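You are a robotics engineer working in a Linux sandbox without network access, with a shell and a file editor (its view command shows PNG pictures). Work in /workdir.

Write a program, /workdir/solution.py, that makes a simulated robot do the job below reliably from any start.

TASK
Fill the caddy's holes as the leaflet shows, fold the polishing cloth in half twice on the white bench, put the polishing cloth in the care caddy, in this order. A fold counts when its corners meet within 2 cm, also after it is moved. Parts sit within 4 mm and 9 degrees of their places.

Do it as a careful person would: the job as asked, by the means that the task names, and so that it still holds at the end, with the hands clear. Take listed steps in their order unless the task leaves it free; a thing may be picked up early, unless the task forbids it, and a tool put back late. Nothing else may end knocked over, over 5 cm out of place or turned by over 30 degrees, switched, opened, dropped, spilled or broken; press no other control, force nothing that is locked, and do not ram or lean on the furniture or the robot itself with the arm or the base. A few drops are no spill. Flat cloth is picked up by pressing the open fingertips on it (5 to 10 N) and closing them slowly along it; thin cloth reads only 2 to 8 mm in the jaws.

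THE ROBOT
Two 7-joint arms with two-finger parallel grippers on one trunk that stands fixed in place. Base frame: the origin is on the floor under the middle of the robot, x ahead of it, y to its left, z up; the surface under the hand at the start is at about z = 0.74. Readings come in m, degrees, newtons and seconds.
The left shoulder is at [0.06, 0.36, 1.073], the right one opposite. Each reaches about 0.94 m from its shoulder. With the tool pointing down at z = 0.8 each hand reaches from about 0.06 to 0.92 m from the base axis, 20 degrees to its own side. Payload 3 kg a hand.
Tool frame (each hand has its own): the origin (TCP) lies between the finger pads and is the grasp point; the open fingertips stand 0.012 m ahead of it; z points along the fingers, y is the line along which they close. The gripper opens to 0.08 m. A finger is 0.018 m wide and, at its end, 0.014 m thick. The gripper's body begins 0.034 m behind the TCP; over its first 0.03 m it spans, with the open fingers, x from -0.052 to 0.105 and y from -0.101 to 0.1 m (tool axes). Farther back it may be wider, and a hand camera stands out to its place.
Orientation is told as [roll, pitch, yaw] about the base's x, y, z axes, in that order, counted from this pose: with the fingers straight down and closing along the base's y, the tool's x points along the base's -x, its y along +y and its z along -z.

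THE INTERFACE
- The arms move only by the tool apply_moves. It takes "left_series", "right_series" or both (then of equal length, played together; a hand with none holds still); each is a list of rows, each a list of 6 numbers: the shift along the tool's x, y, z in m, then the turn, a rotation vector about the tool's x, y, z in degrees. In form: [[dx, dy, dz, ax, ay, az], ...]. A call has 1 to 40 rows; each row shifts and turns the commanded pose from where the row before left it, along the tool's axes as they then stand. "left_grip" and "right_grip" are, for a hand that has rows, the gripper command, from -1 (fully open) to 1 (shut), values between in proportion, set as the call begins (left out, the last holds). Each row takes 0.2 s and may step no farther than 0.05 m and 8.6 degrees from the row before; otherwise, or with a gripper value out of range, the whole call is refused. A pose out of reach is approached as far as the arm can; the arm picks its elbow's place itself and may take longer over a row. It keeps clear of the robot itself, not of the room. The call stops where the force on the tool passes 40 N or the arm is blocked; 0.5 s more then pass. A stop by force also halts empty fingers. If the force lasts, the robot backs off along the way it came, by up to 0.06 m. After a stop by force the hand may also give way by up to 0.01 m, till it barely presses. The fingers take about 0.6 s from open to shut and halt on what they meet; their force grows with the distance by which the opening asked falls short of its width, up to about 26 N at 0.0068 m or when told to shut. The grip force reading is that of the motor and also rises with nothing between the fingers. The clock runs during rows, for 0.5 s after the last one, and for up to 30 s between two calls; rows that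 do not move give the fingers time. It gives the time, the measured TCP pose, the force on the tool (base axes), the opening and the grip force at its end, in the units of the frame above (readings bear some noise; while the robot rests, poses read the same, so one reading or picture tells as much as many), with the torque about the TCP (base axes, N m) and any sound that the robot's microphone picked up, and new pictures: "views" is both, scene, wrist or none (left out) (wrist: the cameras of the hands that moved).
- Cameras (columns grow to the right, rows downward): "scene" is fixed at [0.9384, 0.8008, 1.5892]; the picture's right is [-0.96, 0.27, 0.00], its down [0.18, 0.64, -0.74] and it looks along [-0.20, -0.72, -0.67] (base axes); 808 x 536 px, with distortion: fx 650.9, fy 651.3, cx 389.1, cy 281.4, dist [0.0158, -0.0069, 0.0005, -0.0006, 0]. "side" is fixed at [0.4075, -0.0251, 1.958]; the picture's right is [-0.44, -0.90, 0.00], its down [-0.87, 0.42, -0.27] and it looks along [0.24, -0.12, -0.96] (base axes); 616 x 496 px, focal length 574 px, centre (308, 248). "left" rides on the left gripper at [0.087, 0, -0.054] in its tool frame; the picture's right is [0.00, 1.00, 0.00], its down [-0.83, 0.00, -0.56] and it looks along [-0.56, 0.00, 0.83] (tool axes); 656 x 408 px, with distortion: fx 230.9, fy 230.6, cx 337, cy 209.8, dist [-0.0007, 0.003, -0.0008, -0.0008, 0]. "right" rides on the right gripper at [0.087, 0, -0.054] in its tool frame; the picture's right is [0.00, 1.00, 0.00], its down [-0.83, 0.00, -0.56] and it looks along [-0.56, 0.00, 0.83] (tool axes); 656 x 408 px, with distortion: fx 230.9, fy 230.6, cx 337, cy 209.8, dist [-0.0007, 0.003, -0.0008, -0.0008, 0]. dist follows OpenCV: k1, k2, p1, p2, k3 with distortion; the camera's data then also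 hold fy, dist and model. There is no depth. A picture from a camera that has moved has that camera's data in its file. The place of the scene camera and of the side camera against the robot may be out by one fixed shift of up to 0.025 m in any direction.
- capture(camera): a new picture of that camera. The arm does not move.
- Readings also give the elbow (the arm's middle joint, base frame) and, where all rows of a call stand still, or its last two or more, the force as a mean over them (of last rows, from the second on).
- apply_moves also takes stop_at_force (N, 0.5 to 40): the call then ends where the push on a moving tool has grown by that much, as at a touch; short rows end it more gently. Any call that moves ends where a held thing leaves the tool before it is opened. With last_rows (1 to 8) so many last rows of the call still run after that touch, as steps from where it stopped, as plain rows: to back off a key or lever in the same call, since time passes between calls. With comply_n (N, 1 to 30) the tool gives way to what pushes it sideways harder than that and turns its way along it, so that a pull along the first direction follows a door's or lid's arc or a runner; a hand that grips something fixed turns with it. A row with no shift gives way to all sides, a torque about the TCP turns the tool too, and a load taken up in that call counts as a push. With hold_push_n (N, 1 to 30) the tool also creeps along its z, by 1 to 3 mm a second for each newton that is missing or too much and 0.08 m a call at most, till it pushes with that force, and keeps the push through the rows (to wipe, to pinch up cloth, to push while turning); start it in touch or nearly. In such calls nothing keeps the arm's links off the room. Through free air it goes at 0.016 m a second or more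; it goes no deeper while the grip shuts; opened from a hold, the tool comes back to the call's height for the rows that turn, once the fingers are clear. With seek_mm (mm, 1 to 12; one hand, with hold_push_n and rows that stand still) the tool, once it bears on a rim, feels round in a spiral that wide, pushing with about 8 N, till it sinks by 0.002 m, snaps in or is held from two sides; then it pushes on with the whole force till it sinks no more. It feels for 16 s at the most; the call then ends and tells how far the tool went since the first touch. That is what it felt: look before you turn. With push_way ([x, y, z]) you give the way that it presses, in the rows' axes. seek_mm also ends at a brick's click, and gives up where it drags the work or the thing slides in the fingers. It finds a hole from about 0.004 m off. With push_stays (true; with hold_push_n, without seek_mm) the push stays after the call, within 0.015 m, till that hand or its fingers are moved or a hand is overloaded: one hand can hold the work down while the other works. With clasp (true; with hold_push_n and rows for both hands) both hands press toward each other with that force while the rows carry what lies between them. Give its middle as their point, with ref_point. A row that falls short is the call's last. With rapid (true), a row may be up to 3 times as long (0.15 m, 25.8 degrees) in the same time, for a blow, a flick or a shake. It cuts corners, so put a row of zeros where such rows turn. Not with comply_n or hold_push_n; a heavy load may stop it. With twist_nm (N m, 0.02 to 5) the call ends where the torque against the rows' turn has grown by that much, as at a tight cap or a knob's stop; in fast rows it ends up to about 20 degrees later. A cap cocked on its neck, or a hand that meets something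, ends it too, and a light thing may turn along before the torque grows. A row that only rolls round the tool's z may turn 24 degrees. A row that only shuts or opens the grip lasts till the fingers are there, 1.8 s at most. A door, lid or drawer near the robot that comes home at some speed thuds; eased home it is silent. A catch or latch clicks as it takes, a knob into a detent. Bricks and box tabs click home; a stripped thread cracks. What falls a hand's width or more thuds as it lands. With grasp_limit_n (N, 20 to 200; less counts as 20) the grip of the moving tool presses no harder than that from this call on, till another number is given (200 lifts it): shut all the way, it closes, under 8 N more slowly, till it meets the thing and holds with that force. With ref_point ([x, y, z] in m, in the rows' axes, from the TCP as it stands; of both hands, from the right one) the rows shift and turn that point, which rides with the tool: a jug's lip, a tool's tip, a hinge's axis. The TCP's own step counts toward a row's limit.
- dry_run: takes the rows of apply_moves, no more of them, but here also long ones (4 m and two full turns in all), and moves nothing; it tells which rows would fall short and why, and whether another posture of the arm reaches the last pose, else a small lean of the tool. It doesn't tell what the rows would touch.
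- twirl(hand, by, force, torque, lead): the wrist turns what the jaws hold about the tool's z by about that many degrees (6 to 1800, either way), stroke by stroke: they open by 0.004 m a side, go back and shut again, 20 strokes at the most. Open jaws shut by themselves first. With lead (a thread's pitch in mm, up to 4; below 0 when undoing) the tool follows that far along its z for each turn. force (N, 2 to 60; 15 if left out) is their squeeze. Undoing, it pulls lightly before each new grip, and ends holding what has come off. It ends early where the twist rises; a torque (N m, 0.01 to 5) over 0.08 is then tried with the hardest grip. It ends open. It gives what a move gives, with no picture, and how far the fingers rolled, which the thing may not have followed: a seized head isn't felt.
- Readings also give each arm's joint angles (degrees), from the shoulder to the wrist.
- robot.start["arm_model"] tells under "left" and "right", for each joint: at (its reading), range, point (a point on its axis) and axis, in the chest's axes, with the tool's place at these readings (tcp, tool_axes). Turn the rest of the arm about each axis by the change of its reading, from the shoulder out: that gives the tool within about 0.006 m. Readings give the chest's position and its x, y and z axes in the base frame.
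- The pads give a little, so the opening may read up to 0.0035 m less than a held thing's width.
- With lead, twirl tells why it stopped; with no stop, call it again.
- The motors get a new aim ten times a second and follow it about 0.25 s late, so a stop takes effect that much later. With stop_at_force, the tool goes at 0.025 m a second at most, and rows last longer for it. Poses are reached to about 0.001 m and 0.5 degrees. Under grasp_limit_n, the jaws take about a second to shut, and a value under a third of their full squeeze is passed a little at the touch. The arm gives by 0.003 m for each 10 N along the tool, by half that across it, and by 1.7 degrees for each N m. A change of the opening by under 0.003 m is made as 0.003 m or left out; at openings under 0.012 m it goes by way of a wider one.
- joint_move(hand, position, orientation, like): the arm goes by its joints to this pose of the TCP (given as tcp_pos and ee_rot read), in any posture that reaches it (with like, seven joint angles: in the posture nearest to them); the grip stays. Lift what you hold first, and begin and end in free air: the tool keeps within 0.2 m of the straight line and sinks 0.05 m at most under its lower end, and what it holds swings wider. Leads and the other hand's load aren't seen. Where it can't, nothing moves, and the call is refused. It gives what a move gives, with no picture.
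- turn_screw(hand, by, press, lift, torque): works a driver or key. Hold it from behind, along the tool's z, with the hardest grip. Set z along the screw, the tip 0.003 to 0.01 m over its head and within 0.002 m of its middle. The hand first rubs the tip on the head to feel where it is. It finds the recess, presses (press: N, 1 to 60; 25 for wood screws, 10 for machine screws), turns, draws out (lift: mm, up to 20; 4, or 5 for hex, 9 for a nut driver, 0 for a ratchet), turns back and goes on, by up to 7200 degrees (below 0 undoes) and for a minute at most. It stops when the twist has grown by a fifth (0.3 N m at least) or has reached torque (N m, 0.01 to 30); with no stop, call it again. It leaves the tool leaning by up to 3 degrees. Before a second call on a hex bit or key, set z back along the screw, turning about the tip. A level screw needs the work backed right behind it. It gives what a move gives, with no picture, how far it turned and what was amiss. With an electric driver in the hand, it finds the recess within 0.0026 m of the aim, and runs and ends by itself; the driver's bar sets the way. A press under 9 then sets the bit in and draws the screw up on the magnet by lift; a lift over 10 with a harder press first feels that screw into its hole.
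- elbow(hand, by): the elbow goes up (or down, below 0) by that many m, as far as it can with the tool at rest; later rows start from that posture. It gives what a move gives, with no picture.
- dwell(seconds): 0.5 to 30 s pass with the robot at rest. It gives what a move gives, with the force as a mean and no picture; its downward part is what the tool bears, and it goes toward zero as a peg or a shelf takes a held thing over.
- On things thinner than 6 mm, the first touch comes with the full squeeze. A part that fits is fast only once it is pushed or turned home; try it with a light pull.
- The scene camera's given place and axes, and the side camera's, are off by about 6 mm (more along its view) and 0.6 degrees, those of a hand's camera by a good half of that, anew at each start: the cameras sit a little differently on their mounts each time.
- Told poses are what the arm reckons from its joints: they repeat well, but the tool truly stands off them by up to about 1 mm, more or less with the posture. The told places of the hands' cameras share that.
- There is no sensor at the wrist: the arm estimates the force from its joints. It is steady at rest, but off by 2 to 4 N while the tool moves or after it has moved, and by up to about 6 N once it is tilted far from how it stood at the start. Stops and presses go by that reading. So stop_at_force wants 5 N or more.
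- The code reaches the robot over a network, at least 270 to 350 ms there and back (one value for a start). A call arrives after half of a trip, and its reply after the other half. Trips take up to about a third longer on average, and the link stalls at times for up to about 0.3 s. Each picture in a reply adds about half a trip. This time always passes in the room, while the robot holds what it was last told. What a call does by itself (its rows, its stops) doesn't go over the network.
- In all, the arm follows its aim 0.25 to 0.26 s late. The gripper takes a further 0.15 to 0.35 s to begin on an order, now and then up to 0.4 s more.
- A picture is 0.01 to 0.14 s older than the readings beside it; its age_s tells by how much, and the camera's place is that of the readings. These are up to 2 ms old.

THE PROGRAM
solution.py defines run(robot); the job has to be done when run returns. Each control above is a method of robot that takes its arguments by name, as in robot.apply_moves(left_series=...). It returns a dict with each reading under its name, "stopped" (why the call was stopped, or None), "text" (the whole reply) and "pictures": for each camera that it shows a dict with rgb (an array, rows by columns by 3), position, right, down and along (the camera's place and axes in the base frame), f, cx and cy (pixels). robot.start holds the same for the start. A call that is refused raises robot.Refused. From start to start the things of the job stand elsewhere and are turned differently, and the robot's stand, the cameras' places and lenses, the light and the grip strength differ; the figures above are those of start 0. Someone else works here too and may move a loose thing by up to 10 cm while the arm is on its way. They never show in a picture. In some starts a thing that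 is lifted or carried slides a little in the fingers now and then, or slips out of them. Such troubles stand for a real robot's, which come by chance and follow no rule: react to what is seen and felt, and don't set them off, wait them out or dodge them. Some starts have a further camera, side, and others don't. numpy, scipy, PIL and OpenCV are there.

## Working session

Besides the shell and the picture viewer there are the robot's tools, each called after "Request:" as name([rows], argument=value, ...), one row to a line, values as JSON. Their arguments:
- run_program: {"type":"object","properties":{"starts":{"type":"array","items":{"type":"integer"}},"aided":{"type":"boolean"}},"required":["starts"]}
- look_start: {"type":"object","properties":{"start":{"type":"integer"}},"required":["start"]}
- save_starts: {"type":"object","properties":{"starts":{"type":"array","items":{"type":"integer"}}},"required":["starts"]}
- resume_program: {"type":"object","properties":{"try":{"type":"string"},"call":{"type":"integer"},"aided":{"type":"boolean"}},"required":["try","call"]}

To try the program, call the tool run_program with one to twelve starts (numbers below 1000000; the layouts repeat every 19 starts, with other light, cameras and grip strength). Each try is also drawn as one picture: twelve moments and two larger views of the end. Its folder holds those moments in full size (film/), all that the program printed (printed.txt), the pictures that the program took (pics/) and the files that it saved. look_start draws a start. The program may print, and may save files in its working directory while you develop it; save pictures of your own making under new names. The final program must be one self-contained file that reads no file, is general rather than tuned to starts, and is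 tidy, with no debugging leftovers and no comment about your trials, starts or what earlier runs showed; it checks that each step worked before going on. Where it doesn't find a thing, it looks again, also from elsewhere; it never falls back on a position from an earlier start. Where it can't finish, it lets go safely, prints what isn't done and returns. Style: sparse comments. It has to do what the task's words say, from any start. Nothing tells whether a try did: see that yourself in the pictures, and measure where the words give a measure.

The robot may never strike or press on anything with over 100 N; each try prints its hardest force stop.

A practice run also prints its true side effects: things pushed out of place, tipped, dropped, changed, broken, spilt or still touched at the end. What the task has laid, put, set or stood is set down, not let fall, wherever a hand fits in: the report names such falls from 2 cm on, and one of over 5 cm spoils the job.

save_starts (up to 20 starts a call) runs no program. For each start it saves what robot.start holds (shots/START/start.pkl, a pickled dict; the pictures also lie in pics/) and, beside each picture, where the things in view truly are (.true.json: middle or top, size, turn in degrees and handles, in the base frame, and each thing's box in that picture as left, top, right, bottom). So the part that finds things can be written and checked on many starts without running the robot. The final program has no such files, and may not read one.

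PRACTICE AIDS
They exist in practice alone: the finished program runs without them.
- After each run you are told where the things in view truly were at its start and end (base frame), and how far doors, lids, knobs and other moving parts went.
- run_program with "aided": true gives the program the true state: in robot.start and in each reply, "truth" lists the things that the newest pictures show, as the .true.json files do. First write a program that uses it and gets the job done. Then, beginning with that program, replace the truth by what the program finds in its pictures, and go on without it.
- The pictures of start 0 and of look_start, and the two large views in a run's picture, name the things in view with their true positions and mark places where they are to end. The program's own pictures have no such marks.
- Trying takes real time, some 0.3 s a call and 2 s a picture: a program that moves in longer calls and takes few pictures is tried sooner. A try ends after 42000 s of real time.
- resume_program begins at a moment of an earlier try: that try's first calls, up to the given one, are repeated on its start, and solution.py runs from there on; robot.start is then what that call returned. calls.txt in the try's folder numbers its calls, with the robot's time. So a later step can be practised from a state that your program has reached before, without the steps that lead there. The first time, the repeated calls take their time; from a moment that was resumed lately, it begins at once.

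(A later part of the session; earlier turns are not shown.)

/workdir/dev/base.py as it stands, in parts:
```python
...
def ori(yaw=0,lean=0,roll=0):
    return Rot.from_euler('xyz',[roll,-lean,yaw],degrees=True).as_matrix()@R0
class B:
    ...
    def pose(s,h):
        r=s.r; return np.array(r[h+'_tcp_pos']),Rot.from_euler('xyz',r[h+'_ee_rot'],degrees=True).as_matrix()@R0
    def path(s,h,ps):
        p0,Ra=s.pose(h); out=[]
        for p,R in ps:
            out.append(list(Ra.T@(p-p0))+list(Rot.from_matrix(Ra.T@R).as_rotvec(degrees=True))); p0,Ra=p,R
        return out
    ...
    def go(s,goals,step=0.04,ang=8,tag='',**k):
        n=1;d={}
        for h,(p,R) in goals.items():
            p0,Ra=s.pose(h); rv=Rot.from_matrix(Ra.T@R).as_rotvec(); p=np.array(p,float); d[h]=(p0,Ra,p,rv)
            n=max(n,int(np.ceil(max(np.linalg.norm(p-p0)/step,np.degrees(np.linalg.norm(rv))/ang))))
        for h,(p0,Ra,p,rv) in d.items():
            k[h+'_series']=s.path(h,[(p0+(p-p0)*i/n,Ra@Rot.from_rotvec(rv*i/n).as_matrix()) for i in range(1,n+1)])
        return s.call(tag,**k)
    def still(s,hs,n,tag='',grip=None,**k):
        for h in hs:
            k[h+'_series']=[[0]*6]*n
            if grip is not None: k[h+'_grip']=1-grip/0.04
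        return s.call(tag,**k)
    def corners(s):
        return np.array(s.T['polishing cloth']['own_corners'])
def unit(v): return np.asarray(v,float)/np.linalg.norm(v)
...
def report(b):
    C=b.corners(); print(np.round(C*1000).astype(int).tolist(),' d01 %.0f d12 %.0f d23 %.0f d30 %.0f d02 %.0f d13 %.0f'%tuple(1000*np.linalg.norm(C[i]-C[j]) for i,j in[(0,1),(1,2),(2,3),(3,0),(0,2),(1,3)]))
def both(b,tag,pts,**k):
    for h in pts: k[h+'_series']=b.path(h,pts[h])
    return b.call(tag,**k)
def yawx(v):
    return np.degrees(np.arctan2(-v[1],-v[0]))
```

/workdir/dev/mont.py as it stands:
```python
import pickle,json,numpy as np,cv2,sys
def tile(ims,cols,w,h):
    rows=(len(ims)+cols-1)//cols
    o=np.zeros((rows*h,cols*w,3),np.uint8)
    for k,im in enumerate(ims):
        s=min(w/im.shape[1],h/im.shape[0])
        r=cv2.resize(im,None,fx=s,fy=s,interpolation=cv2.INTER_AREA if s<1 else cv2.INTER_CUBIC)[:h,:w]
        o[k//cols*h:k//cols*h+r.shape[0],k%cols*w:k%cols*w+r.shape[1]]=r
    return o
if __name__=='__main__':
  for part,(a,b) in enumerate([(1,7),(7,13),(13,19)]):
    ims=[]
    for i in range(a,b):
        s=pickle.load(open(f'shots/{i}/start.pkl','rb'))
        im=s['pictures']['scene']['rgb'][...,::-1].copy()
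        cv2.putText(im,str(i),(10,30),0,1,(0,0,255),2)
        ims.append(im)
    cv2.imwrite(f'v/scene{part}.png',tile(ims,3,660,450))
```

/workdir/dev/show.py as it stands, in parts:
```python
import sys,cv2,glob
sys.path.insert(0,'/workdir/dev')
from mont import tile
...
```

Request:
run_program(starts=[1,13], aided=true)

```text
start 1: the program ran to its end; ended at 27 s after 10 calls; force stops 0; side effects: none; picture: runs/005_start1/film.png
truly, at the start (base frame, m): care caddy middle [0.578, -0.296, 0.758], turned -93.0 degrees; polish bottle middle [0.764, -0.227, 0.798], turned 81.0 degrees; oil bottle middle [0.773, -0.066, 0.791], turned -161.0 degrees; yellow wax crayon middle [0.415, -0.097, 0.776], turned 7.0 degrees; touch-up marker middle [0.584, -0.1, 0.794], turned -78.0 degrees; red wax crayon middle [0.666, -0.023, 0.776], turned 59.0 degrees; stencil brush middle [0.666, -0.082, 0.797], turned -78.0 degrees; polishing cloth middle [0.609, 0.206, 0.74], its own corners [[0.468, 0.377, 0.741], [0.439, 0.076, 0.741], [0.741, 0.042, 0.741], [0.769, 0.342, 0.741]], 100% lying open; white bench top [0.71, -0.015, 0.74], turned -90.0 degrees; care caddy top [0.548, -0.294, 0.746], turned -93.0 degrees; marker holder middle [0.604, -0.096, 0.75], turned -78.0 degrees; care kit leaflet middle [0.934, -0.02, 0.873], turned -94.0 degrees
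truly, at the end (base frame, m): care caddy middle [0.578, -0.296, 0.758], turned -93.0 degrees; polish bottle middle [0.764, -0.227, 0.798], turned 81.0 degrees; oil bottle middle [0.773, -0.066, 0.791], turned -161.0 degrees; yellow wax crayon middle [0.415, -0.097, 0.776], turned 7.0 degrees; touch-up marker middle [0.584, -0.1, 0.794], turned -78.0 degrees; red wax crayon middle [0.666, -0.023, 0.776], turned 59.0 degrees; stencil brush middle [0.666, -0.082, 0.797], turned -78.0 degrees; polishing cloth middle [0.542, 0.204, 0.742], its own corners [[0.618, 0.355, 0.753], [0.629, 0.064, 0.748], [0.607, 0.061, 0.741], [0.589, 0.36, 0.741]], 53% lying open; white bench top [0.71, -0.015, 0.74], turned -90.0 degrees; care caddy top [0.548, -0.294, 0.746], turned -93.0 degrees; marker holder middle [0.604, -0.096, 0.75], turned -78.0 degrees; leg foot middle [0.75, 0.62, 0.773], turned -90.0 degrees; care kit leaflet middle [0.934, -0.02, 0.873], turned -94.0 degrees; leg foot middle [0.84, 0.62, 0.773], turned -90.0 degrees; foot holder middle [0.795, 0.665, 0.751], turned -90.0 degrees; leg foot middle [0.75, 0.71, 0.773], turned -90.0 degrees
 d13 424
 l [0.486, 0.355, 0.8999] [0.1, 0.0, -95.6] F [-0.5, -1.2, -0.1] w 0.0402 3.9  7
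 r [0.4562, 0.0935, 0.9008] [-0.1, -0.1, 84.3] F [-0.2, 0.4, 1.0] w 0.03 3.9  7
 l [0.4852, 0.3554, 0.7548] [0.0, 0.0, -95.5] F [-0.6, 0.0, -0.1] w 0.0402 6.7  9
 r [0.4547, 0.0949, 0.7555] [-0.1, 0.0, 84.8] F [0.4, 1.4, 3.0] w 0.03 6.7  9
push l [0.4862, 0.3552, 0.7532] [0.4, 0.1, -95.5] F [-2.8, -0.7, 7.2] w 0.0398 8.4  8
push r [0.455, 0.0954, 0.7535] [-0.1, 0.0, 84.8] F [1.6, 0.7, 5.1] w 0.03 8.4  8
shut l [0.4862, 0.3547, 0.7533] [0.0, 0.1, -95.6] F [-0.6, -2.5, 6.3] w 0.002 10.9  21
shut r [0.4551, 0.0956, 0.7536] [0.1, 0.3, 84.8] F [2.0, 2.2, 5.9] w 0.0016 10.9  21
[[488, 375, 741], [453, 80, 748], [724, 44, 741], [750, 345, 741]]  d01 297 d12 273 d23 302 d30 264 d02 407 d13 398
drag l [0.3591, 0.3689, 0.8308] [-0.3, 0.1, -95.5] F [0.0, -1.2, -0.9] w 0.002 14.1  31
drag r [0.3344, 0.1079, 0.832] [0.0, -0.3, 84.4] F [-0.2, 2.7, 1.4] w 0.0016 14.1  31
[[360, 389, 818], [332, 92, 826], [569, 60, 741], [596, 361, 741]]  d01 298 d12 254 d23 302 d30 250 d02 397 d13 386
arc l [0.5295, 0.3494, 0.8148] [0.0, -0.3, -95.6] F [-0.7, -2.0, 0.3] w 0.002 17.0  23
arc r [0.5064, 0.0873, 0.814] [-0.1, 0.0, 84.5] F [0.1, 3.4, 0.3] w 0.0016 17.0  23
[[531, 370, 802], [505, 72, 808], [570, 60, 741], [595, 361, 741]]  d01 299 d12 94 d23 302 d30 89 d02 318 d13 310
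land l [0.5625, 0.3444, 0.7604] [0.2, -0.1, -95.1] F [-0.7, -1.9, 1.2] w 0.002 19.8  22
land r [0.542, 0.0835, 0.7588] [0.1, 0.1, 84.6] F [-0.2, 0.7, 2.7] w 0.0016 19.8  22
[[564, 365, 748], [540, 68, 753], [572, 61, 741], [594, 362, 741]]  d01 298 d12 35 d23 302 d30 31 d02 304 d13 299
 l [0.5625, 0.3443, 0.7604] [0.2, -0.1, -95.1] F [-1.0, -0.5, 1.7] w 0.0398 21.8  14
 r [0.5416, 0.0828, 0.7587] [0.1, 0.1, 84.5] F [0.8, -0.4, 2.3] w 0.0394 21.8  14
[[558, 365, 743], [521, 71, 748], [574, 62, 741], [594, 362, 741]]  d01 296 d12 54 d23 301 d30 36 d02 303 d13 300
comb l [0.6231, 0.3378, 0.7607] [-0.3, 0.3, -95.6] F [-2.9, -0.6, -0.3] w 0.0398 24.0  12
comb r [0.6022, 0.0766, 0.7608] [0.2, 0.1, 84.5] F [-0.5, 1.9, 1.4] w 0.0394 24.0  12
[[601, 358, 748], [587, 66, 753], [607, 63, 741], [589, 360, 741]]  d01 292 d12 24 d23 298 d30 14 d02 295 d13 294
 l [0.5626, 0.3452, 0.8991] [0.2, -0.1, -95.6] F [-0.1, -0.1, -1.8] w 0.0398 25.9  15
 r [0.5416, 0.0825, 0.8998] [-0.3, 0.0, 84.5] F [1.4, 1.3, 0.8] w 0.0394 25.9  15
[[618, 355, 753], [629, 64, 748], [607, 61, 741], [589, 360, 741]]  d01 291 d12 23 d23 300 d30 32 d02 294 d13 299

start 13: the program ran to its end; ended at 28 s after 10 calls; force stops 0; side effects: none; picture: runs/005_start13/film.png
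truly, at the start (base frame, m): care caddy middle [0.63, -0.242, 0.758], turned -93.0 degrees; polish bottle middle [0.787, -0.046, 0.798], turned -41.0 degrees; oil bottle middle [0.858, -0.123, 0.791], turned -174.0 degrees; yellow wax crayon middle [0.681, 0.02, 0.776], turned -178.0 degrees; touch-up marker middle [0.619, -0.036, 0.794], turned -99.0 degrees; red wax crayon middle [0.511, -0.042, 0.776], turned 3.0 degrees; stencil brush middle [0.702, -0.049, 0.797], turned -99.0 degrees; polishing cloth middle [0.669, 0.25, 0.74], its own corners [[0.543, 0.432, 0.741], [0.489, 0.135, 0.741], [0.787, 0.075, 0.741], [0.84, 0.372, 0.741]], 100% lying open; white bench top [0.81, 0.035, 0.74], turned -90.0 degrees; care caddy top [0.601, -0.24, 0.746], turned -93.0 degrees; marker holder middle [0.64, -0.039, 0.75], turned -99.0 degrees
truly, at the end (base frame, m): care caddy middle [0.63, -0.242, 0.758], turned -93.0 degrees; polish bottle middle [0.787, -0.046, 0.798], turned -41.0 degrees; oil bottle middle [0.858, -0.123, 0.791], turned -174.0 degrees; yellow wax crayon middle [0.681, 0.02, 0.776], turned -178.0 degrees; touch-up marker middle [0.619, -0.036, 0.794], turned -99.0 degrees; red wax crayon middle [0.511, -0.042, 0.776], turned 3.0 degrees; stencil brush middle [0.702, -0.049, 0.797], turned -99.0 degrees; polishing cloth middle [0.618, 0.262, 0.742], its own corners [[0.721, 0.395, 0.752], [0.652, 0.108, 0.754], [0.656, 0.103, 0.741], [0.711, 0.398, 0.741]], 52% lying open; white bench top [0.81, 0.035, 0.74], turned -90.0 degrees; care caddy top [0.601, -0.24, 0.746], turned -93.0 degrees; marker holder middle [0.64, -0.039, 0.75], turned -99.0 degrees; leg foot middle [0.85, 0.67, 0.773], turned -90.0 degrees; leg foot middle [0.94, 0.67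, 0.773], turned -90.0 degrees; care kit leaflet middle [1.02, -0.031, 0.873], turned -83.0 degrees; foot holder middle [0.895, 0.715, 0.751], turned -90.0 degrees; leg foot middle [0.85, 0.76, 0.773], turned -90.0 degrees
 -0.1, -100.7] F [-0.5, 0.4, 1.8] w 0.0401 3.3  6
 r [0.5073, 0.1524, 0.8995] [0.2, 0.1, 79.7] F [-1.7, -0.8, 0.2] w 0.0302 3.3  6
 l [0.5595, 0.4072, 0.7547] [0.0, -0.1, -100.0] F [-0.5, 0.2, 1.0] w 0.0401 5.3  7
 r [0.5077, 0.1512, 0.7551] [-0.2, 0.0, 79.5] F [-1.5, -0.2, -1.1] w 0.0302 5.3  7
push l [0.5593, 0.4081, 0.7535] [0.3, -0.1, -100.0] F [-2.0, -0.9, 8.1] w 0.0401 7.1  8
push r [0.5087, 0.1518, 0.7536] [-0.3, -0.1, 79.5] F [-1.7, -1.8, 6.3] w 0.0302 7.1  8
shut l [0.5596, 0.4079, 0.7536] [0.0, 0.1, -100.2] F [-0.5, -0.6, 5.8] w 0.0025 13.5  52
shut r [0.5093, 0.1521, 0.7535] [-0.6, -0.5, 79.5] F [-1.1, -1.4, 7.4] w 0.0021 13.5  52
[[563, 429, 741], [506, 135, 740], [773, 83, 741], [820, 382, 741]]  d01 299 d12 272 d23 303 d30 261 d02 405 d13 400
drag l [0.4715, 0.4254, 0.83] [-0.3, 0.1, -100.1] F [-0.1, -0.7, 1.0] w 0.0025 16.6  28
drag r [0.4265, 0.1676, 0.8301] [0.5, 0.7, 80.0] F [0.6, -0.4, -1.2] w 0.0021 16.6  28
[[474, 446, 817], [423, 150, 817], [659, 103, 741], [709, 401, 741]]  d01 300 d12 252 d23 302 d30 251 d02 397 d13 388
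arc l [0.6423, 0.394, 0.8159] [0.1, 0.1, -100.1] F [-1.9, -0.1, 3.4] w 0.0025 19.4  22
arc r [0.5985, 0.135, 0.8155] [0.1, -0.6, 79.6] F [-0.6, 1.0, -1.3] w 0.0021 19.4  22
[[645, 415, 803], [595, 118, 802], [658, 103, 741], [709, 401, 741]]  d01 301 d12 89 d23 302 d30 90 d02 318 d13 311
land l [0.6758, 0.3865, 0.759] [0.1, -0.2, -100.5] F [-1.2, -0.8, 1.7] w 0.0025 21.5  17
land r [0.6318, 0.1282, 0.7584] [-0.2, 0.2, 79.6] F [0.0, 0.3, 1.9] w 0.0021 21.5  17
[[679, 408, 746], [628, 111, 746], [656, 103, 741], [711, 393, 741]]  d01 301 d12 30 d23 295 d30 36 d02 306 d13 294
 l [0.6757, 0.3866, 0.7591] [0.2, -0.2, -100.5] F [-0.9, 0.0, 1.4] w 0.0405 23.4  16
 r [0.6318, 0.1281, 0.7584] [-0.2, 0.2, 79.6] F [-0.1, -0.6, 1.2] w 0.0401 23.4  16
[[681, 400, 769], [647, 108, 755], [656, 103, 741], [711, 397, 741]]  d01 294 d12 17 d23 299 d30 41 d02 299 d13 296
comb l [0.734, 0.3754, 0.7612] [-0.2, 0.2, -100.5] F [-1.6, 0.6, 1.0] w 0.0405 25.6  16
comb r [0.6918, 0.1168, 0.7612] [0.0, 0.2, 79.6] F [-1.1, 0.1, -0.9] w 0.0401 25.6  16
[[725, 393, 748], [659, 107, 748], [656, 103, 741], [711, 398, 741]]  d01 294 d12 9 d23 300 d30 16 d02 298 d13 296
 l [0.6765, 0.3881, 0.8997] [0.0, -0.3, -100.0] F [-1.7, -0.2, 2.6] w 0.0405 27.6  13
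 r [0.6317, 0.1278, 0.9001] [0.0, 0.2, 79.6] F [-0.6, 0.1, -1.4] w 0.0401 27.6  13
[[721, 395, 752], [652, 108, 754], [656, 103, 741], [711, 398, 741]]  d01 295 d12 14 d23 300 d30 15 d02 299 d13 296
```

```bash
cd /workdir; cat > dev/sh2.py <<'E'
import cv2,glob,sys
sys.path.insert(0,'/workdir/dev')
from mont import tile
run=sys.argv[1]; cols=int(sys.argv[2]); w=int(sys.argv[3]); ims=[]
for spec in sys.argv[4:]:
    cam,*rest=spec.split(':')
    fs=sorted(glob.glob(f'/workdir/runs/{run}/pics/*_{cam}.png'))[1:]
    if rest and rest[0]: fs=[fs[int(i)] for i in rest[0].split(',')] if ',' in rest[0] or '~' not in rest[0] else fs[slice(*[int(x) if x else None for x in rest[0].split('~')])]
    for f in fs:
        im=cv2.imread(f)
        if len(rest)>1:
            x0,y0,x1,y1=map(int,rest[1].split(',')); im=im[y0:y1,x0:x1]
        s=w/im.shape[1]; im=cv2.resize(im,None,fx=s,fy=s,interpolation=cv2.INTER_AREA if s<1 else cv2.INTER_CUBIC)
        cv2.putText(im,f.split('/')[-1][:-4],(5,18),0,0.55,(0,255,255),2); ims.append(im)
cv2.imwrite('/workdir/v/a.png',tile(ims,cols,w,ims[0].shape[0]))
E
python3 dev/sh2.py 005_start13 4 440 left:1~:130,120,530,408 right:1~:130,120,530,408
```

```text
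(no output)
```

View /workdir/v/a.png

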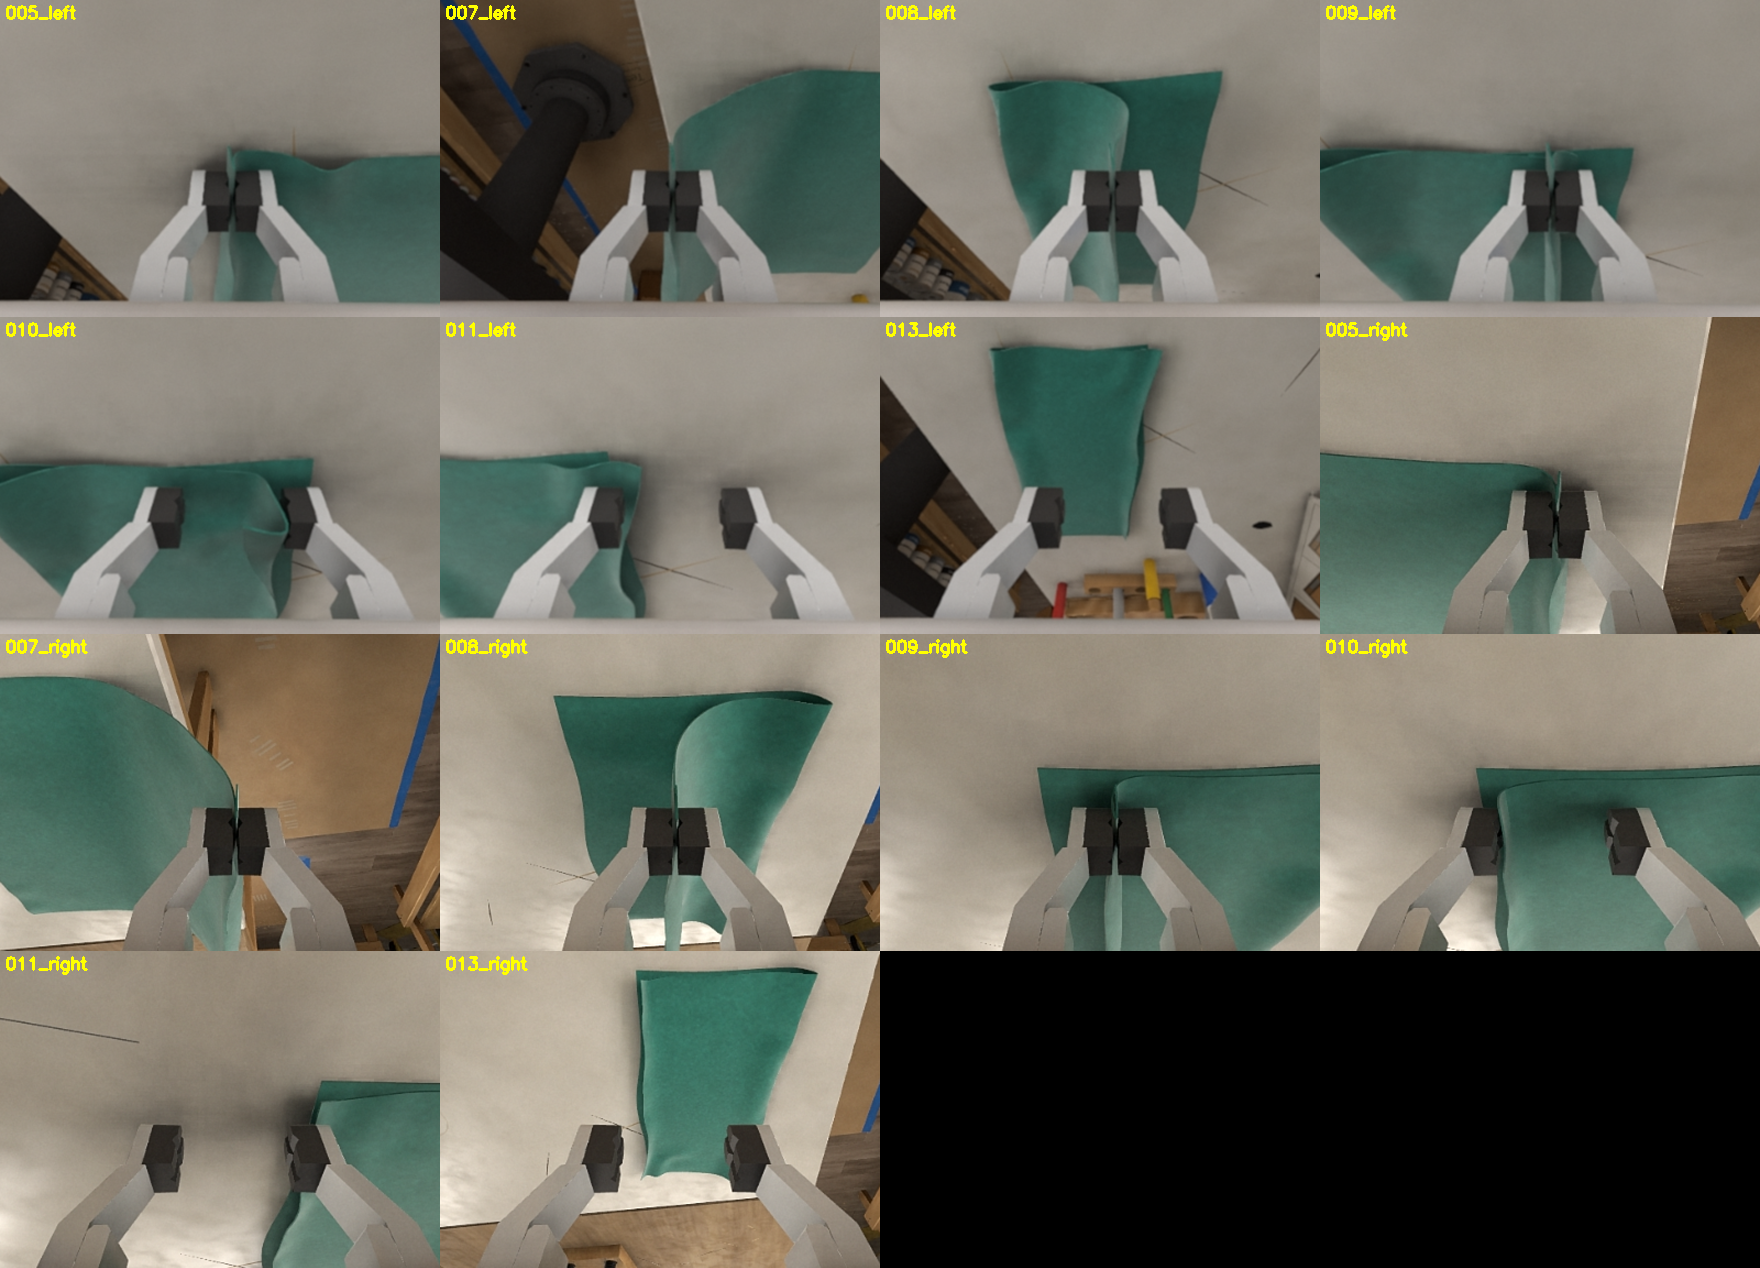

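```bash
cd /workdir; cat >> dev/base.py <<'E'
def startno(): return int(os.getcwd().split('start')[-1])
def about(ax,deg): return Rot.from_rotvec(unit(ax)*np.radians(deg)).as_matrix()
E
cat > dev/e5.py <<'E'
VAR={0:dict(W=(0.03,0.02),h=0.006,roll=0),1:dict(W=(0.03,0.02),h=0.02,roll=0),2:dict(W=(0.03,0.02),h=0.015,roll=25),
     3:dict(W=(0.03,0.025),h=0.006,roll=0,Z=1),4:dict(W=(0.04,0.025),h=0.03,roll=35),5:dict(W=(0.025,0.016),h=0.012,roll=0)}
def run(robot):
    import builtins
    b=B(robot); C=b.corners(); V=VAR[startno()//19]
    H=['left','right']; near={'left':0,'right':1}; far={'left':3,'right':2}
    x0=[t for t in robot.start['truth'] if t['name']=='white bench'][0]['top'][0]-0.33
    d=unit(C[3]+C[2]-C[0]-C[1]); s=unit(C[0]-C[1]); out={'left':s,'right':-s}
    def rep(tag):
        C=b.corners(); print('#',tag,[(int(1000*(C[near[h]]-C[far[h]])@d),int(1000*(C[near[h]]-C[far[h]])@out[h]),int(1000*C[near[h]][2]-741),int(1000*C[far[h]][2]-741),b.r[h+'_grip_width']) for h in H])
    R={h:ori(yawx(out[h])) for h in H}
    W=dict(zip(H,V['W']))
    P={h:C[near[h]]-out[h]*0.02+d*(W[h]/2+0.000) for h in H}
    b.go({h:([*P[h][:2],0.9],R[h]) for h in H},**{h+'_grip':1-W[h]/0.04 for h in H})
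    b.go({h:([*P[h][:2],0.7545],R[h]) for h in H},step=0.025)
    b.still(H,3,hold_push_n=7,tag='push')
    b.still(H,4,grip=0,hold_push_n=7,tag='shut',views='wrist'); rep('shut')
    Q={h:b.pose(h)[0] for h in H}
    mid=(C[2]+C[3])/2
    if V.get('Z'):
        t=(x0+0.04-mid[0])/d[0]
        G={h:C[far[h]]+d*t-out[h]*0.02 for h in H}
        way=[(0.02,0.02),(0.02,0.05),(0.02,0.09),(0.02,0.13),(0.02,0.17),(0.01,0.21),(0,0.25),(-0.01,0.28),(-0.01,0.29),(-0.01,0.29),(0,0.28),(0.02,0.265),(0.045,0.25),(0.07,0.235),(0.095,0.215),(0.12,0.19),(0.14,0.165),(0.155,0.14),(0.16,0.12),(0.15,0.11),(0.13,0.105),(0.105,0.095),(0.08,0.08),(0.06,0.06)]
        pts={h:[(np.r_[(G[h]+d*u)[:2],0.753+z],R[h]) for u,z in way] for h in H}
        both(b,'up',{h:pts[h][:10] for h in H},views='both'); report(b)
        both(b,'lay',{h:pts[h][10:] for h in H},views='both'); report(b)
        C=b.corners()
        E={h:C[far[h]]+d*(W[h]-0.005)-out[h]*0.02 for h in H}
        way=[(0.015,0.04),(0.005,0.02),(0,V['h'])]
        both(b,'land',{h:[(np.r_[(E[h]+d*u)[:2],0.753+z],R[h]) for u,z in way] for h in H},views='wrist'); rep('land')
    else:
        t=((x0+0.19)-mid[0])/d[0]
        G={h:C[far[h]]+d*(t-0.265+0.033)-out[h]*0.02 for h in H}
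        for h in H: G[h][2]=0.753+0.08
        pts={h:[(Q[h]+(G[h]-Q[h])*u*[1,1,0]+np.array([0,0,0.08*min(1,2*u)]),R[h]) for u in np.linspace(0,1,8)[1:]] for h in H}
        both(b,'drag',pts,views='wrist')
        C=b.corners()
        E={h:C[far[h]]-d*(W[h]-0.005+V['h']*0.4)-out[h]*0.02 for h in H}
        way=[(-0.17,0.10),(-0.14,0.115),(-0.11,0.115),(-0.08,0.105),(-0.055,0.085),(-0.035,0.062),(-0.02,0.045),(-0.008,max(0.027,V['h'])),(0,V['h']),(0,V['h'])]
        R2=lambda h,k: about(s,-V['roll']*min(1,k/6))@R[h]
        pts={h:[(np.r_[(E[h]+d*u)[:2],0.753+z],R2(h,k+1)) for k,(u,z) in enumerate(way)] for h in H}
        both(b,'arc',pts,views='wrist'); rep('land')
    b.still(H,3,grip=0.05 if V['roll'] else 0.08,views='wrist'); rep('open')
    b.go({h:(b.pose(h)[0]+[0,0,0.07],b.pose(h)[1]) for h in H},step=0.02,views='wrist'); rep('up')
    b.still(H,8,views='wrist'); rep('later')
E
sed -i 's/-V\[.roll.\]\*min/V["roll"]*min/' dev/e5.py; cat dev/base.py dev/e5.py > solution.py
```

```text
(no output)
```

Request:
run_program(starts=[1,13,20,32,39,51,58,70,77,89,96,108], aided=true)

```text
start 1: the program crashed; ended at 19 s after 6 calls; force stops 0; side effects: care cloth is still touched; picture: runs/006_start1/film.png
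truly, at the start (base frame, m): care caddy middle [0.578, -0.296, 0.758], turned -93.0 degrees; polish bottle middle [0.764, -0.227, 0.798], turned 81.0 degrees; oil bottle middle [0.773, -0.066, 0.791], turned -161.0 degrees; yellow wax crayon middle [0.415, -0.097, 0.776], turned 7.0 degrees; touch-up marker middle [0.584, -0.1, 0.794], turned -78.0 degrees; red wax crayon middle [0.666, -0.023, 0.776], turned 59.0 degrees; stencil brush middle [0.666, -0.082, 0.797], turned -78.0 degrees; polishing cloth middle [0.609, 0.206, 0.74], its own corners [[0.468, 0.377, 0.741], [0.439, 0.076, 0.741], [0.741, 0.042, 0.741], [0.769, 0.342, 0.741]], 100% lying open; white bench top [0.71, -0.015, 0.74], turned -90.0 degrees; care caddy top [0.548, -0.294, 0.746], turned -93.0 degrees; marker holder middle [0.604, -0.096, 0.75], turned -78.0 degrees; care kit leaflet middle [0.934, -0.02, 0.873], turned -94.0 degrees
truly, at the end (base frame, m): care caddy middle [0.578, -0.296, 0.758], turned -93.0 degrees; polish bottle middle [0.764, -0.227, 0.798], turned 81.0 degrees; oil bottle middle [0.773, -0.066, 0.791], turned -161.0 degrees; yellow wax crayon middle [0.415, -0.097, 0.776], turned 7.0 degrees; touch-up marker middle [0.584, -0.1, 0.794], turned -78.0 degrees; red wax crayon middle [0.666, -0.023, 0.776], turned 59.0 degrees; stencil brush middle [0.666, -0.082, 0.797], turned -78.0 degrees; polishing cloth middle [0.486, 0.268, 0.753], its own corners [[0.352, 0.377, 0.793], [0.359, 0.122, 0.741], [0.658, 0.152, 0.741], [0.585, 0.445, 0.741]], 90% lying open; white bench top [0.71, -0.015, 0.74], turned -90.0 degrees; care caddy top [0.548, -0.294, 0.746], turned -93.0 degrees; marker holder middle [0.604, -0.096, 0.75], turned -78.0 degrees
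 l [0.4808, 0.3552, 0.8997] [0.0, 0.2, -95.7] F [0.3, -1.2, -0.2] w 0.0296 3.5  9
 r [0.4504, 0.0955, 0.9014] [-0.1, 0.1, 84.5] F [0.4, 0.9, 1.6] w 0.0195 3.5  9
 l [0.4808, 0.355, 0.754] [0.0, -0.1, -95.3] F [-1.3, -0.5, 1.1] w 0.0296 5.5  6
 r [0.4507, 0.0948, 0.7535] [0.3, -0.1, 84.5] F [-0.6, 0.2, 2.0] w 0.0195 5.5  6
push l [0.4812, 0.3548, 0.7534] [0.4, 0.0, -95.3] F [-0.6, -1.4, 8.6] w 0.0296 7.2  14
push r [0.4512, 0.0953, 0.7534] [0.0, -0.2, 84.4] F [-0.2, 0.0, 6.8] w 0.0195 7.2  14
shut l [0.481, 0.3548, 0.7536] [0.4, -0.1, -95.5] F [0.4, -0.9, 7.3] w 0.002 13.6  54
shut r [0.4512, 0.0956, 0.7537] [-0.1, -0.4, 84.4] F [0.8, -0.4, 7.1] w 0.0 13.6  54
# shut [(-276, -3, -1, 0, 0.002), (-295, 1, -1, 0, 0.0)]
drag l [0.3513, 0.3689, 0.8319] [-0.3, -0.1, -95.4] F [-0.2, -0.6, -1.4] w 0.002 18.3  43
drag r [0.327, 0.1086, 0.8321] [0.2, 0.0, 84.4] F [2.4, 0.7, 1.1] w 0.0 18.3  43
Traceback (most recent call last):
  File "solution.py", line 101, in run
    both(b,'arc',pts,views='wrist'); rep('land')
    ~~~~^^^^^^^^^^^^^^^^^^^^^^^^^^^
  File "solution.py", line 55, in both
    return b.call(tag,**k)
           ~~~~~~^^^^^^^^^
  File "solution.py", line 21, in call
    t=time.time(); r=s.robot.apply_moves(**k); s.r=r; s.see(r); s.log.append(r)
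                     ~~~~~~~~~~~~~~~~~~~^^^^^
Refused: row 1 steps farther than a row can; nothing moved

start 13: the program crashed; ended at 16 s after 6 calls; force stops 0; side effects: care cloth is still touched; picture: runs/006_start13/film.png
truly, at the start (base frame, m): care caddy middle [0.63, -0.242, 0.758], turned -93.0 degrees; polish bottle middle [0.787, -0.046, 0.798], turned -41.0 degrees; oil bottle middle [0.858, -0.123, 0.791], turned -174.0 degrees; yellow wax crayon middle [0.681, 0.02, 0.776], turned -178.0 degrees; touch-up marker middle [0.619, -0.036, 0.794], turned -99.0 degrees; red wax crayon middle [0.511, -0.042, 0.776], turned 3.0 degrees; stencil brush middle [0.702, -0.049, 0.797], turned -99.0 degrees; polishing cloth middle [0.669, 0.25, 0.74], its own corners [[0.543, 0.432, 0.741], [0.489, 0.135, 0.741], [0.787, 0.075, 0.741], [0.84, 0.372, 0.741]], 100% lying open; white bench top [0.81, 0.035, 0.74], turned -90.0 degrees; care caddy top [0.601, -0.24, 0.746], turned -93.0 degrees; marker holder middle [0.64, -0.039, 0.75], turned -99.0 degrees
truly, at the end (base frame, m): care caddy middle [0.63, -0.242, 0.758], turned -93.0 degrees; polish bottle middle [0.787, -0.046, 0.798], turned -41.0 degrees; oil bottle middle [0.858, -0.123, 0.791], turned -174.0 degrees; yellow wax crayon middle [0.681, 0.02, 0.776], turned -178.0 degrees; touch-up marker middle [0.619, -0.036, 0.794], turned -99.0 degrees; red wax crayon middle [0.511, -0.042, 0.776], turned 3.0 degrees; stencil brush middle [0.702, -0.049, 0.797], turned -99.0 degrees; polishing cloth middle [0.631, 0.281, 0.746], its own corners [[0.528, 0.431, 0.799], [0.465, 0.158, 0.742], [0.765, 0.12, 0.741], [0.781, 0.422, 0.741]], 96% lying open; white bench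 top [0.81, 0.035, 0.74], turned -90.0 degrees; care caddy top [0.601, -0.24, 0.746], turned -93.0 degrees; marker holder middle [0.64, -0.039, 0.75], turned -99.0 degrees; leg foot middle [0.85, 0.67, 0.773], turned -90.0 degrees
 l [0.5536, 0.4096, 0.8997] [0.1, 0.0, -100.6] F [-0.7, -0.4, 2.2] w 0.0302 3.6  9
 r [0.5024, 0.1525, 0.8995] [0.1, 0.1, 79.6] F [-1.2, -0.7, -0.1] w 0.0203 3.6  9
 l [0.5547, 0.4092, 0.7555] [0.0, 0.1, -100.0] F [-0.9, -0.4, 0.3] w 0.0302 5.6  6
 r [0.5025, 0.1532, 0.7553] [-0.3, 0.1, 80.0] F [-1.2, -0.5, -1.3] w 0.0203 5.6  6
push l [0.5549, 0.4093, 0.7536] [0.3, 0.1, -100.0] F [-3.0, -0.6, 7.6] w 0.0302 7.0  12
push r [0.5039, 0.1536, 0.7536] [-0.4, 0.0, 80.0] F [-2.5, -2.9, 8.2] w 0.0203 7.0  12
shut l [0.5551, 0.4088, 0.7538] [0.1, 0.1, -100.0] F [0.3, -0.9, 5.8] w 0.0019 13.9  64
shut r [0.5042, 0.1534, 0.7537] [-0.3, -0.3, 80.0] F [-0.5, -0.4, 5.5] w 0.0009 13.9  64
# shut [(-267, -9, 8, 0, 0.0019), (-293, 3, -1, 0, 0.0009)]
drag l [0.5249, 0.4156, 0.8037] [-0.2, 0.1, -100.5] F [-1.0, 0.1, 0.9] w 0.0019 15.7 stopped in row 3 (right hand): the held thing left the tool; the commanded pose is now the measured one 20
drag r [0.4755, 0.1582, 0.8015] [0.1, 0.3, 79.5] F [0.0, -1.5, -0.1] w 0.0004 15.7 stopped in row 3 (right hand): the held thing left the tool; the commanded pose is now the measured one 20
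Traceback (most recent call last):
  File "solution.py", line 101, in run
    both(b,'arc',pts,views='wrist'); rep('land')
    ~~~~^^^^^^^^^^^^^^^^^^^^^^^^^^^
  File "solution.py", line 55, in both
    return b.call(tag,**k)
           ~~~~~~^^^^^^^^^
  File "solution.py", line 21, in call
    t=time.time(); r=s.robot.apply_moves(**k); s.r=r; s.see(r); s.log.append(r)
                     ~~~~~~~~~~~~~~~~~~~^^^^^
Refused: row 1 steps farther than a row can; nothing moved

start 20: the program crashed; ended at 18 s after 6 calls; force stops 0; side effects: care cloth is still touched; picture: runs/006_start20/film.png
truly, at the start (base frame, m): care caddy middle [0.578, -0.296, 0.758], turned -93.0 degrees; polish bottle middle [0.764, -0.227, 0.798], turned 81.0 degrees; oil bottle middle [0.773, -0.066, 0.791], turned -161.0 degrees; yellow wax crayon middle [0.415, -0.097, 0.776], turned 7.0 degrees; touch-up marker middle [0.584, -0.1, 0.794], turned -78.0 degrees; red wax crayon middle [0.666, -0.023, 0.776], turned 59.0 degrees; stencil brush middle [0.666, -0.082, 0.797], turned -78.0 degrees; polishing cloth middle [0.609, 0.206, 0.74], its own corners [[0.468, 0.377, 0.741], [0.439, 0.076, 0.741], [0.741, 0.042, 0.741], [0.769, 0.342, 0.741]], 100% lying open; white bench top [0.71, -0.015, 0.74], turned -90.0 degrees; care caddy top [0.548, -0.294, 0.746], turned -93.0 degrees; marker holder middle [0.604, -0.096, 0.75], turned -78.0 degrees
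truly, at the end (base frame, m): care caddy middle [0.578, -0.296, 0.758], turned -93.0 degrees; polish bottle middle [0.764, -0.227, 0.798], turned 81.0 degrees; oil bottle middle [0.773, -0.066, 0.791], turned -161.0 degrees; yellow wax crayon middle [0.415, -0.097, 0.776], turned 7.0 degrees; touch-up marker middle [0.584, -0.1, 0.794], turned -78.0 degrees; red wax crayon middle [0.666, -0.023, 0.776], turned 59.0 degrees; stencil brush middle [0.666, -0.082, 0.797], turned -78.0 degrees; polishing cloth middle [0.485, 0.279, 0.752], its own corners [[0.354, 0.387, 0.824], [0.36, 0.122, 0.741], [0.66, 0.162, 0.741], [0.574, 0.451, 0.741]], 91% lying open; white bench top [0.71, -0.015, 0.74], turned -90.0 degrees; care caddy top [0.548, -0.294, 0.746], turned -93.0 degrees; marker holder middle [0.604, -0.096, 0.75], turned -78.0 degrees
 l [0.4807, 0.3554, 0.8999] [-0.1, -0.3, -95.7] F [-1.8, -2.2, -2.9] w 0.0304 3.1  7
 r [0.451, 0.0951, 0.9005] [0.1, 0.3, 84.6] F [-0.4, -0.7, -0.5] w 0.0205 3.1  7
 l [0.4817, 0.3564, 0.7539] [0.1, 0.0, -95.5] F [-2.0, -0.6, -0.2] w 0.0304 5.1  7
 r [0.4508, 0.0962, 0.7538] [-0.2, -0.1, 84.5] F [-0.4, -1.2, 1.2] w 0.0205 5.1  7
push l [0.4822, 0.356, 0.7531] [0.2, 0.5, -95.5] F [-2.0, 0.1, 5.4] w 0.0304 6.5  14
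push r [0.4515, 0.096, 0.7534] [-0.4, -0.2, 84.5] F [-1.5, -0.6, 6.4] w 0.0202 6.5  14
shut l [0.4826, 0.3555, 0.7533] [0.5, 0.2, -95.4] F [-2.7, -2.3, 7.2] w 0.0026 13.0  63
shut r [0.4512, 0.0965, 0.7535] [-0.2, -0.5, 84.5] F [-1.3, -0.5, 7.5] w 0.0 13.0  63
# shut [(-265, -10, 5, 0, 0.0026), (-290, 6, -1, 0, 0.0)]
drag l [0.3516, 0.3694, 0.8314] [-0.1, 0.2, -95.2] F [-2.0, -0.9, -2.7] w 0.0022 17.4  49
drag r [0.3274, 0.1082, 0.83] [-0.2, 0.2, 84.5] F [2.1, -1.9, 0.4] w 0.0 17.4  49
Traceback (most recent call last):
  File "solution.py", line 101, in run
    both(b,'arc',pts,views='wrist'); rep('land')
    ~~~~^^^^^^^^^^^^^^^^^^^^^^^^^^^
  File "solution.py", line 55, in both
    return b.call(tag,**k)
           ~~~~~~^^^^^^^^^
  File "solution.py", line 21, in call
    t=time.time(); r=s.robot.apply_moves(**k); s.r=r; s.see(r); s.log.append(r)
                     ~~~~~~~~~~~~~~~~~~~^^^^^
Refused: row 1 steps farther than a row can; nothing moved

start 32: the program crashed; ended at 13 s after 6 calls; force stops 0; side effects: none; picture: runs/006_start32/film.png
truly, at the start (base frame, m): care caddy middle [0.63, -0.242, 0.758], turned -93.0 degrees; polish bottle middle [0.787, -0.046, 0.798], turned -41.0 degrees; oil bottle middle [0.858, -0.123, 0.791], turned -174.0 degrees; yellow wax crayon middle [0.681, 0.02, 0.776], turned -178.0 degrees; touch-up marker middle [0.619, -0.036, 0.794], turned -99.0 degrees; red wax crayon middle [0.511, -0.043, 0.776], turned 3.0 degrees; stencil brush middle [0.702, -0.049, 0.797], turned -99.0 degrees; polishing cloth middle [0.669, 0.25, 0.74], its own corners [[0.543, 0.432, 0.741], [0.489, 0.135, 0.741], [0.787, 0.075, 0.741], [0.84, 0.372, 0.741]], 100% lying open; white bench top [0.81, 0.035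, 0.74], turned -90.0 degrees; care caddy top [0.601, -0.24, 0.746], turned -93.0 degrees; marker holder middle [0.64, -0.04, 0.75], turned -99.0 degrees
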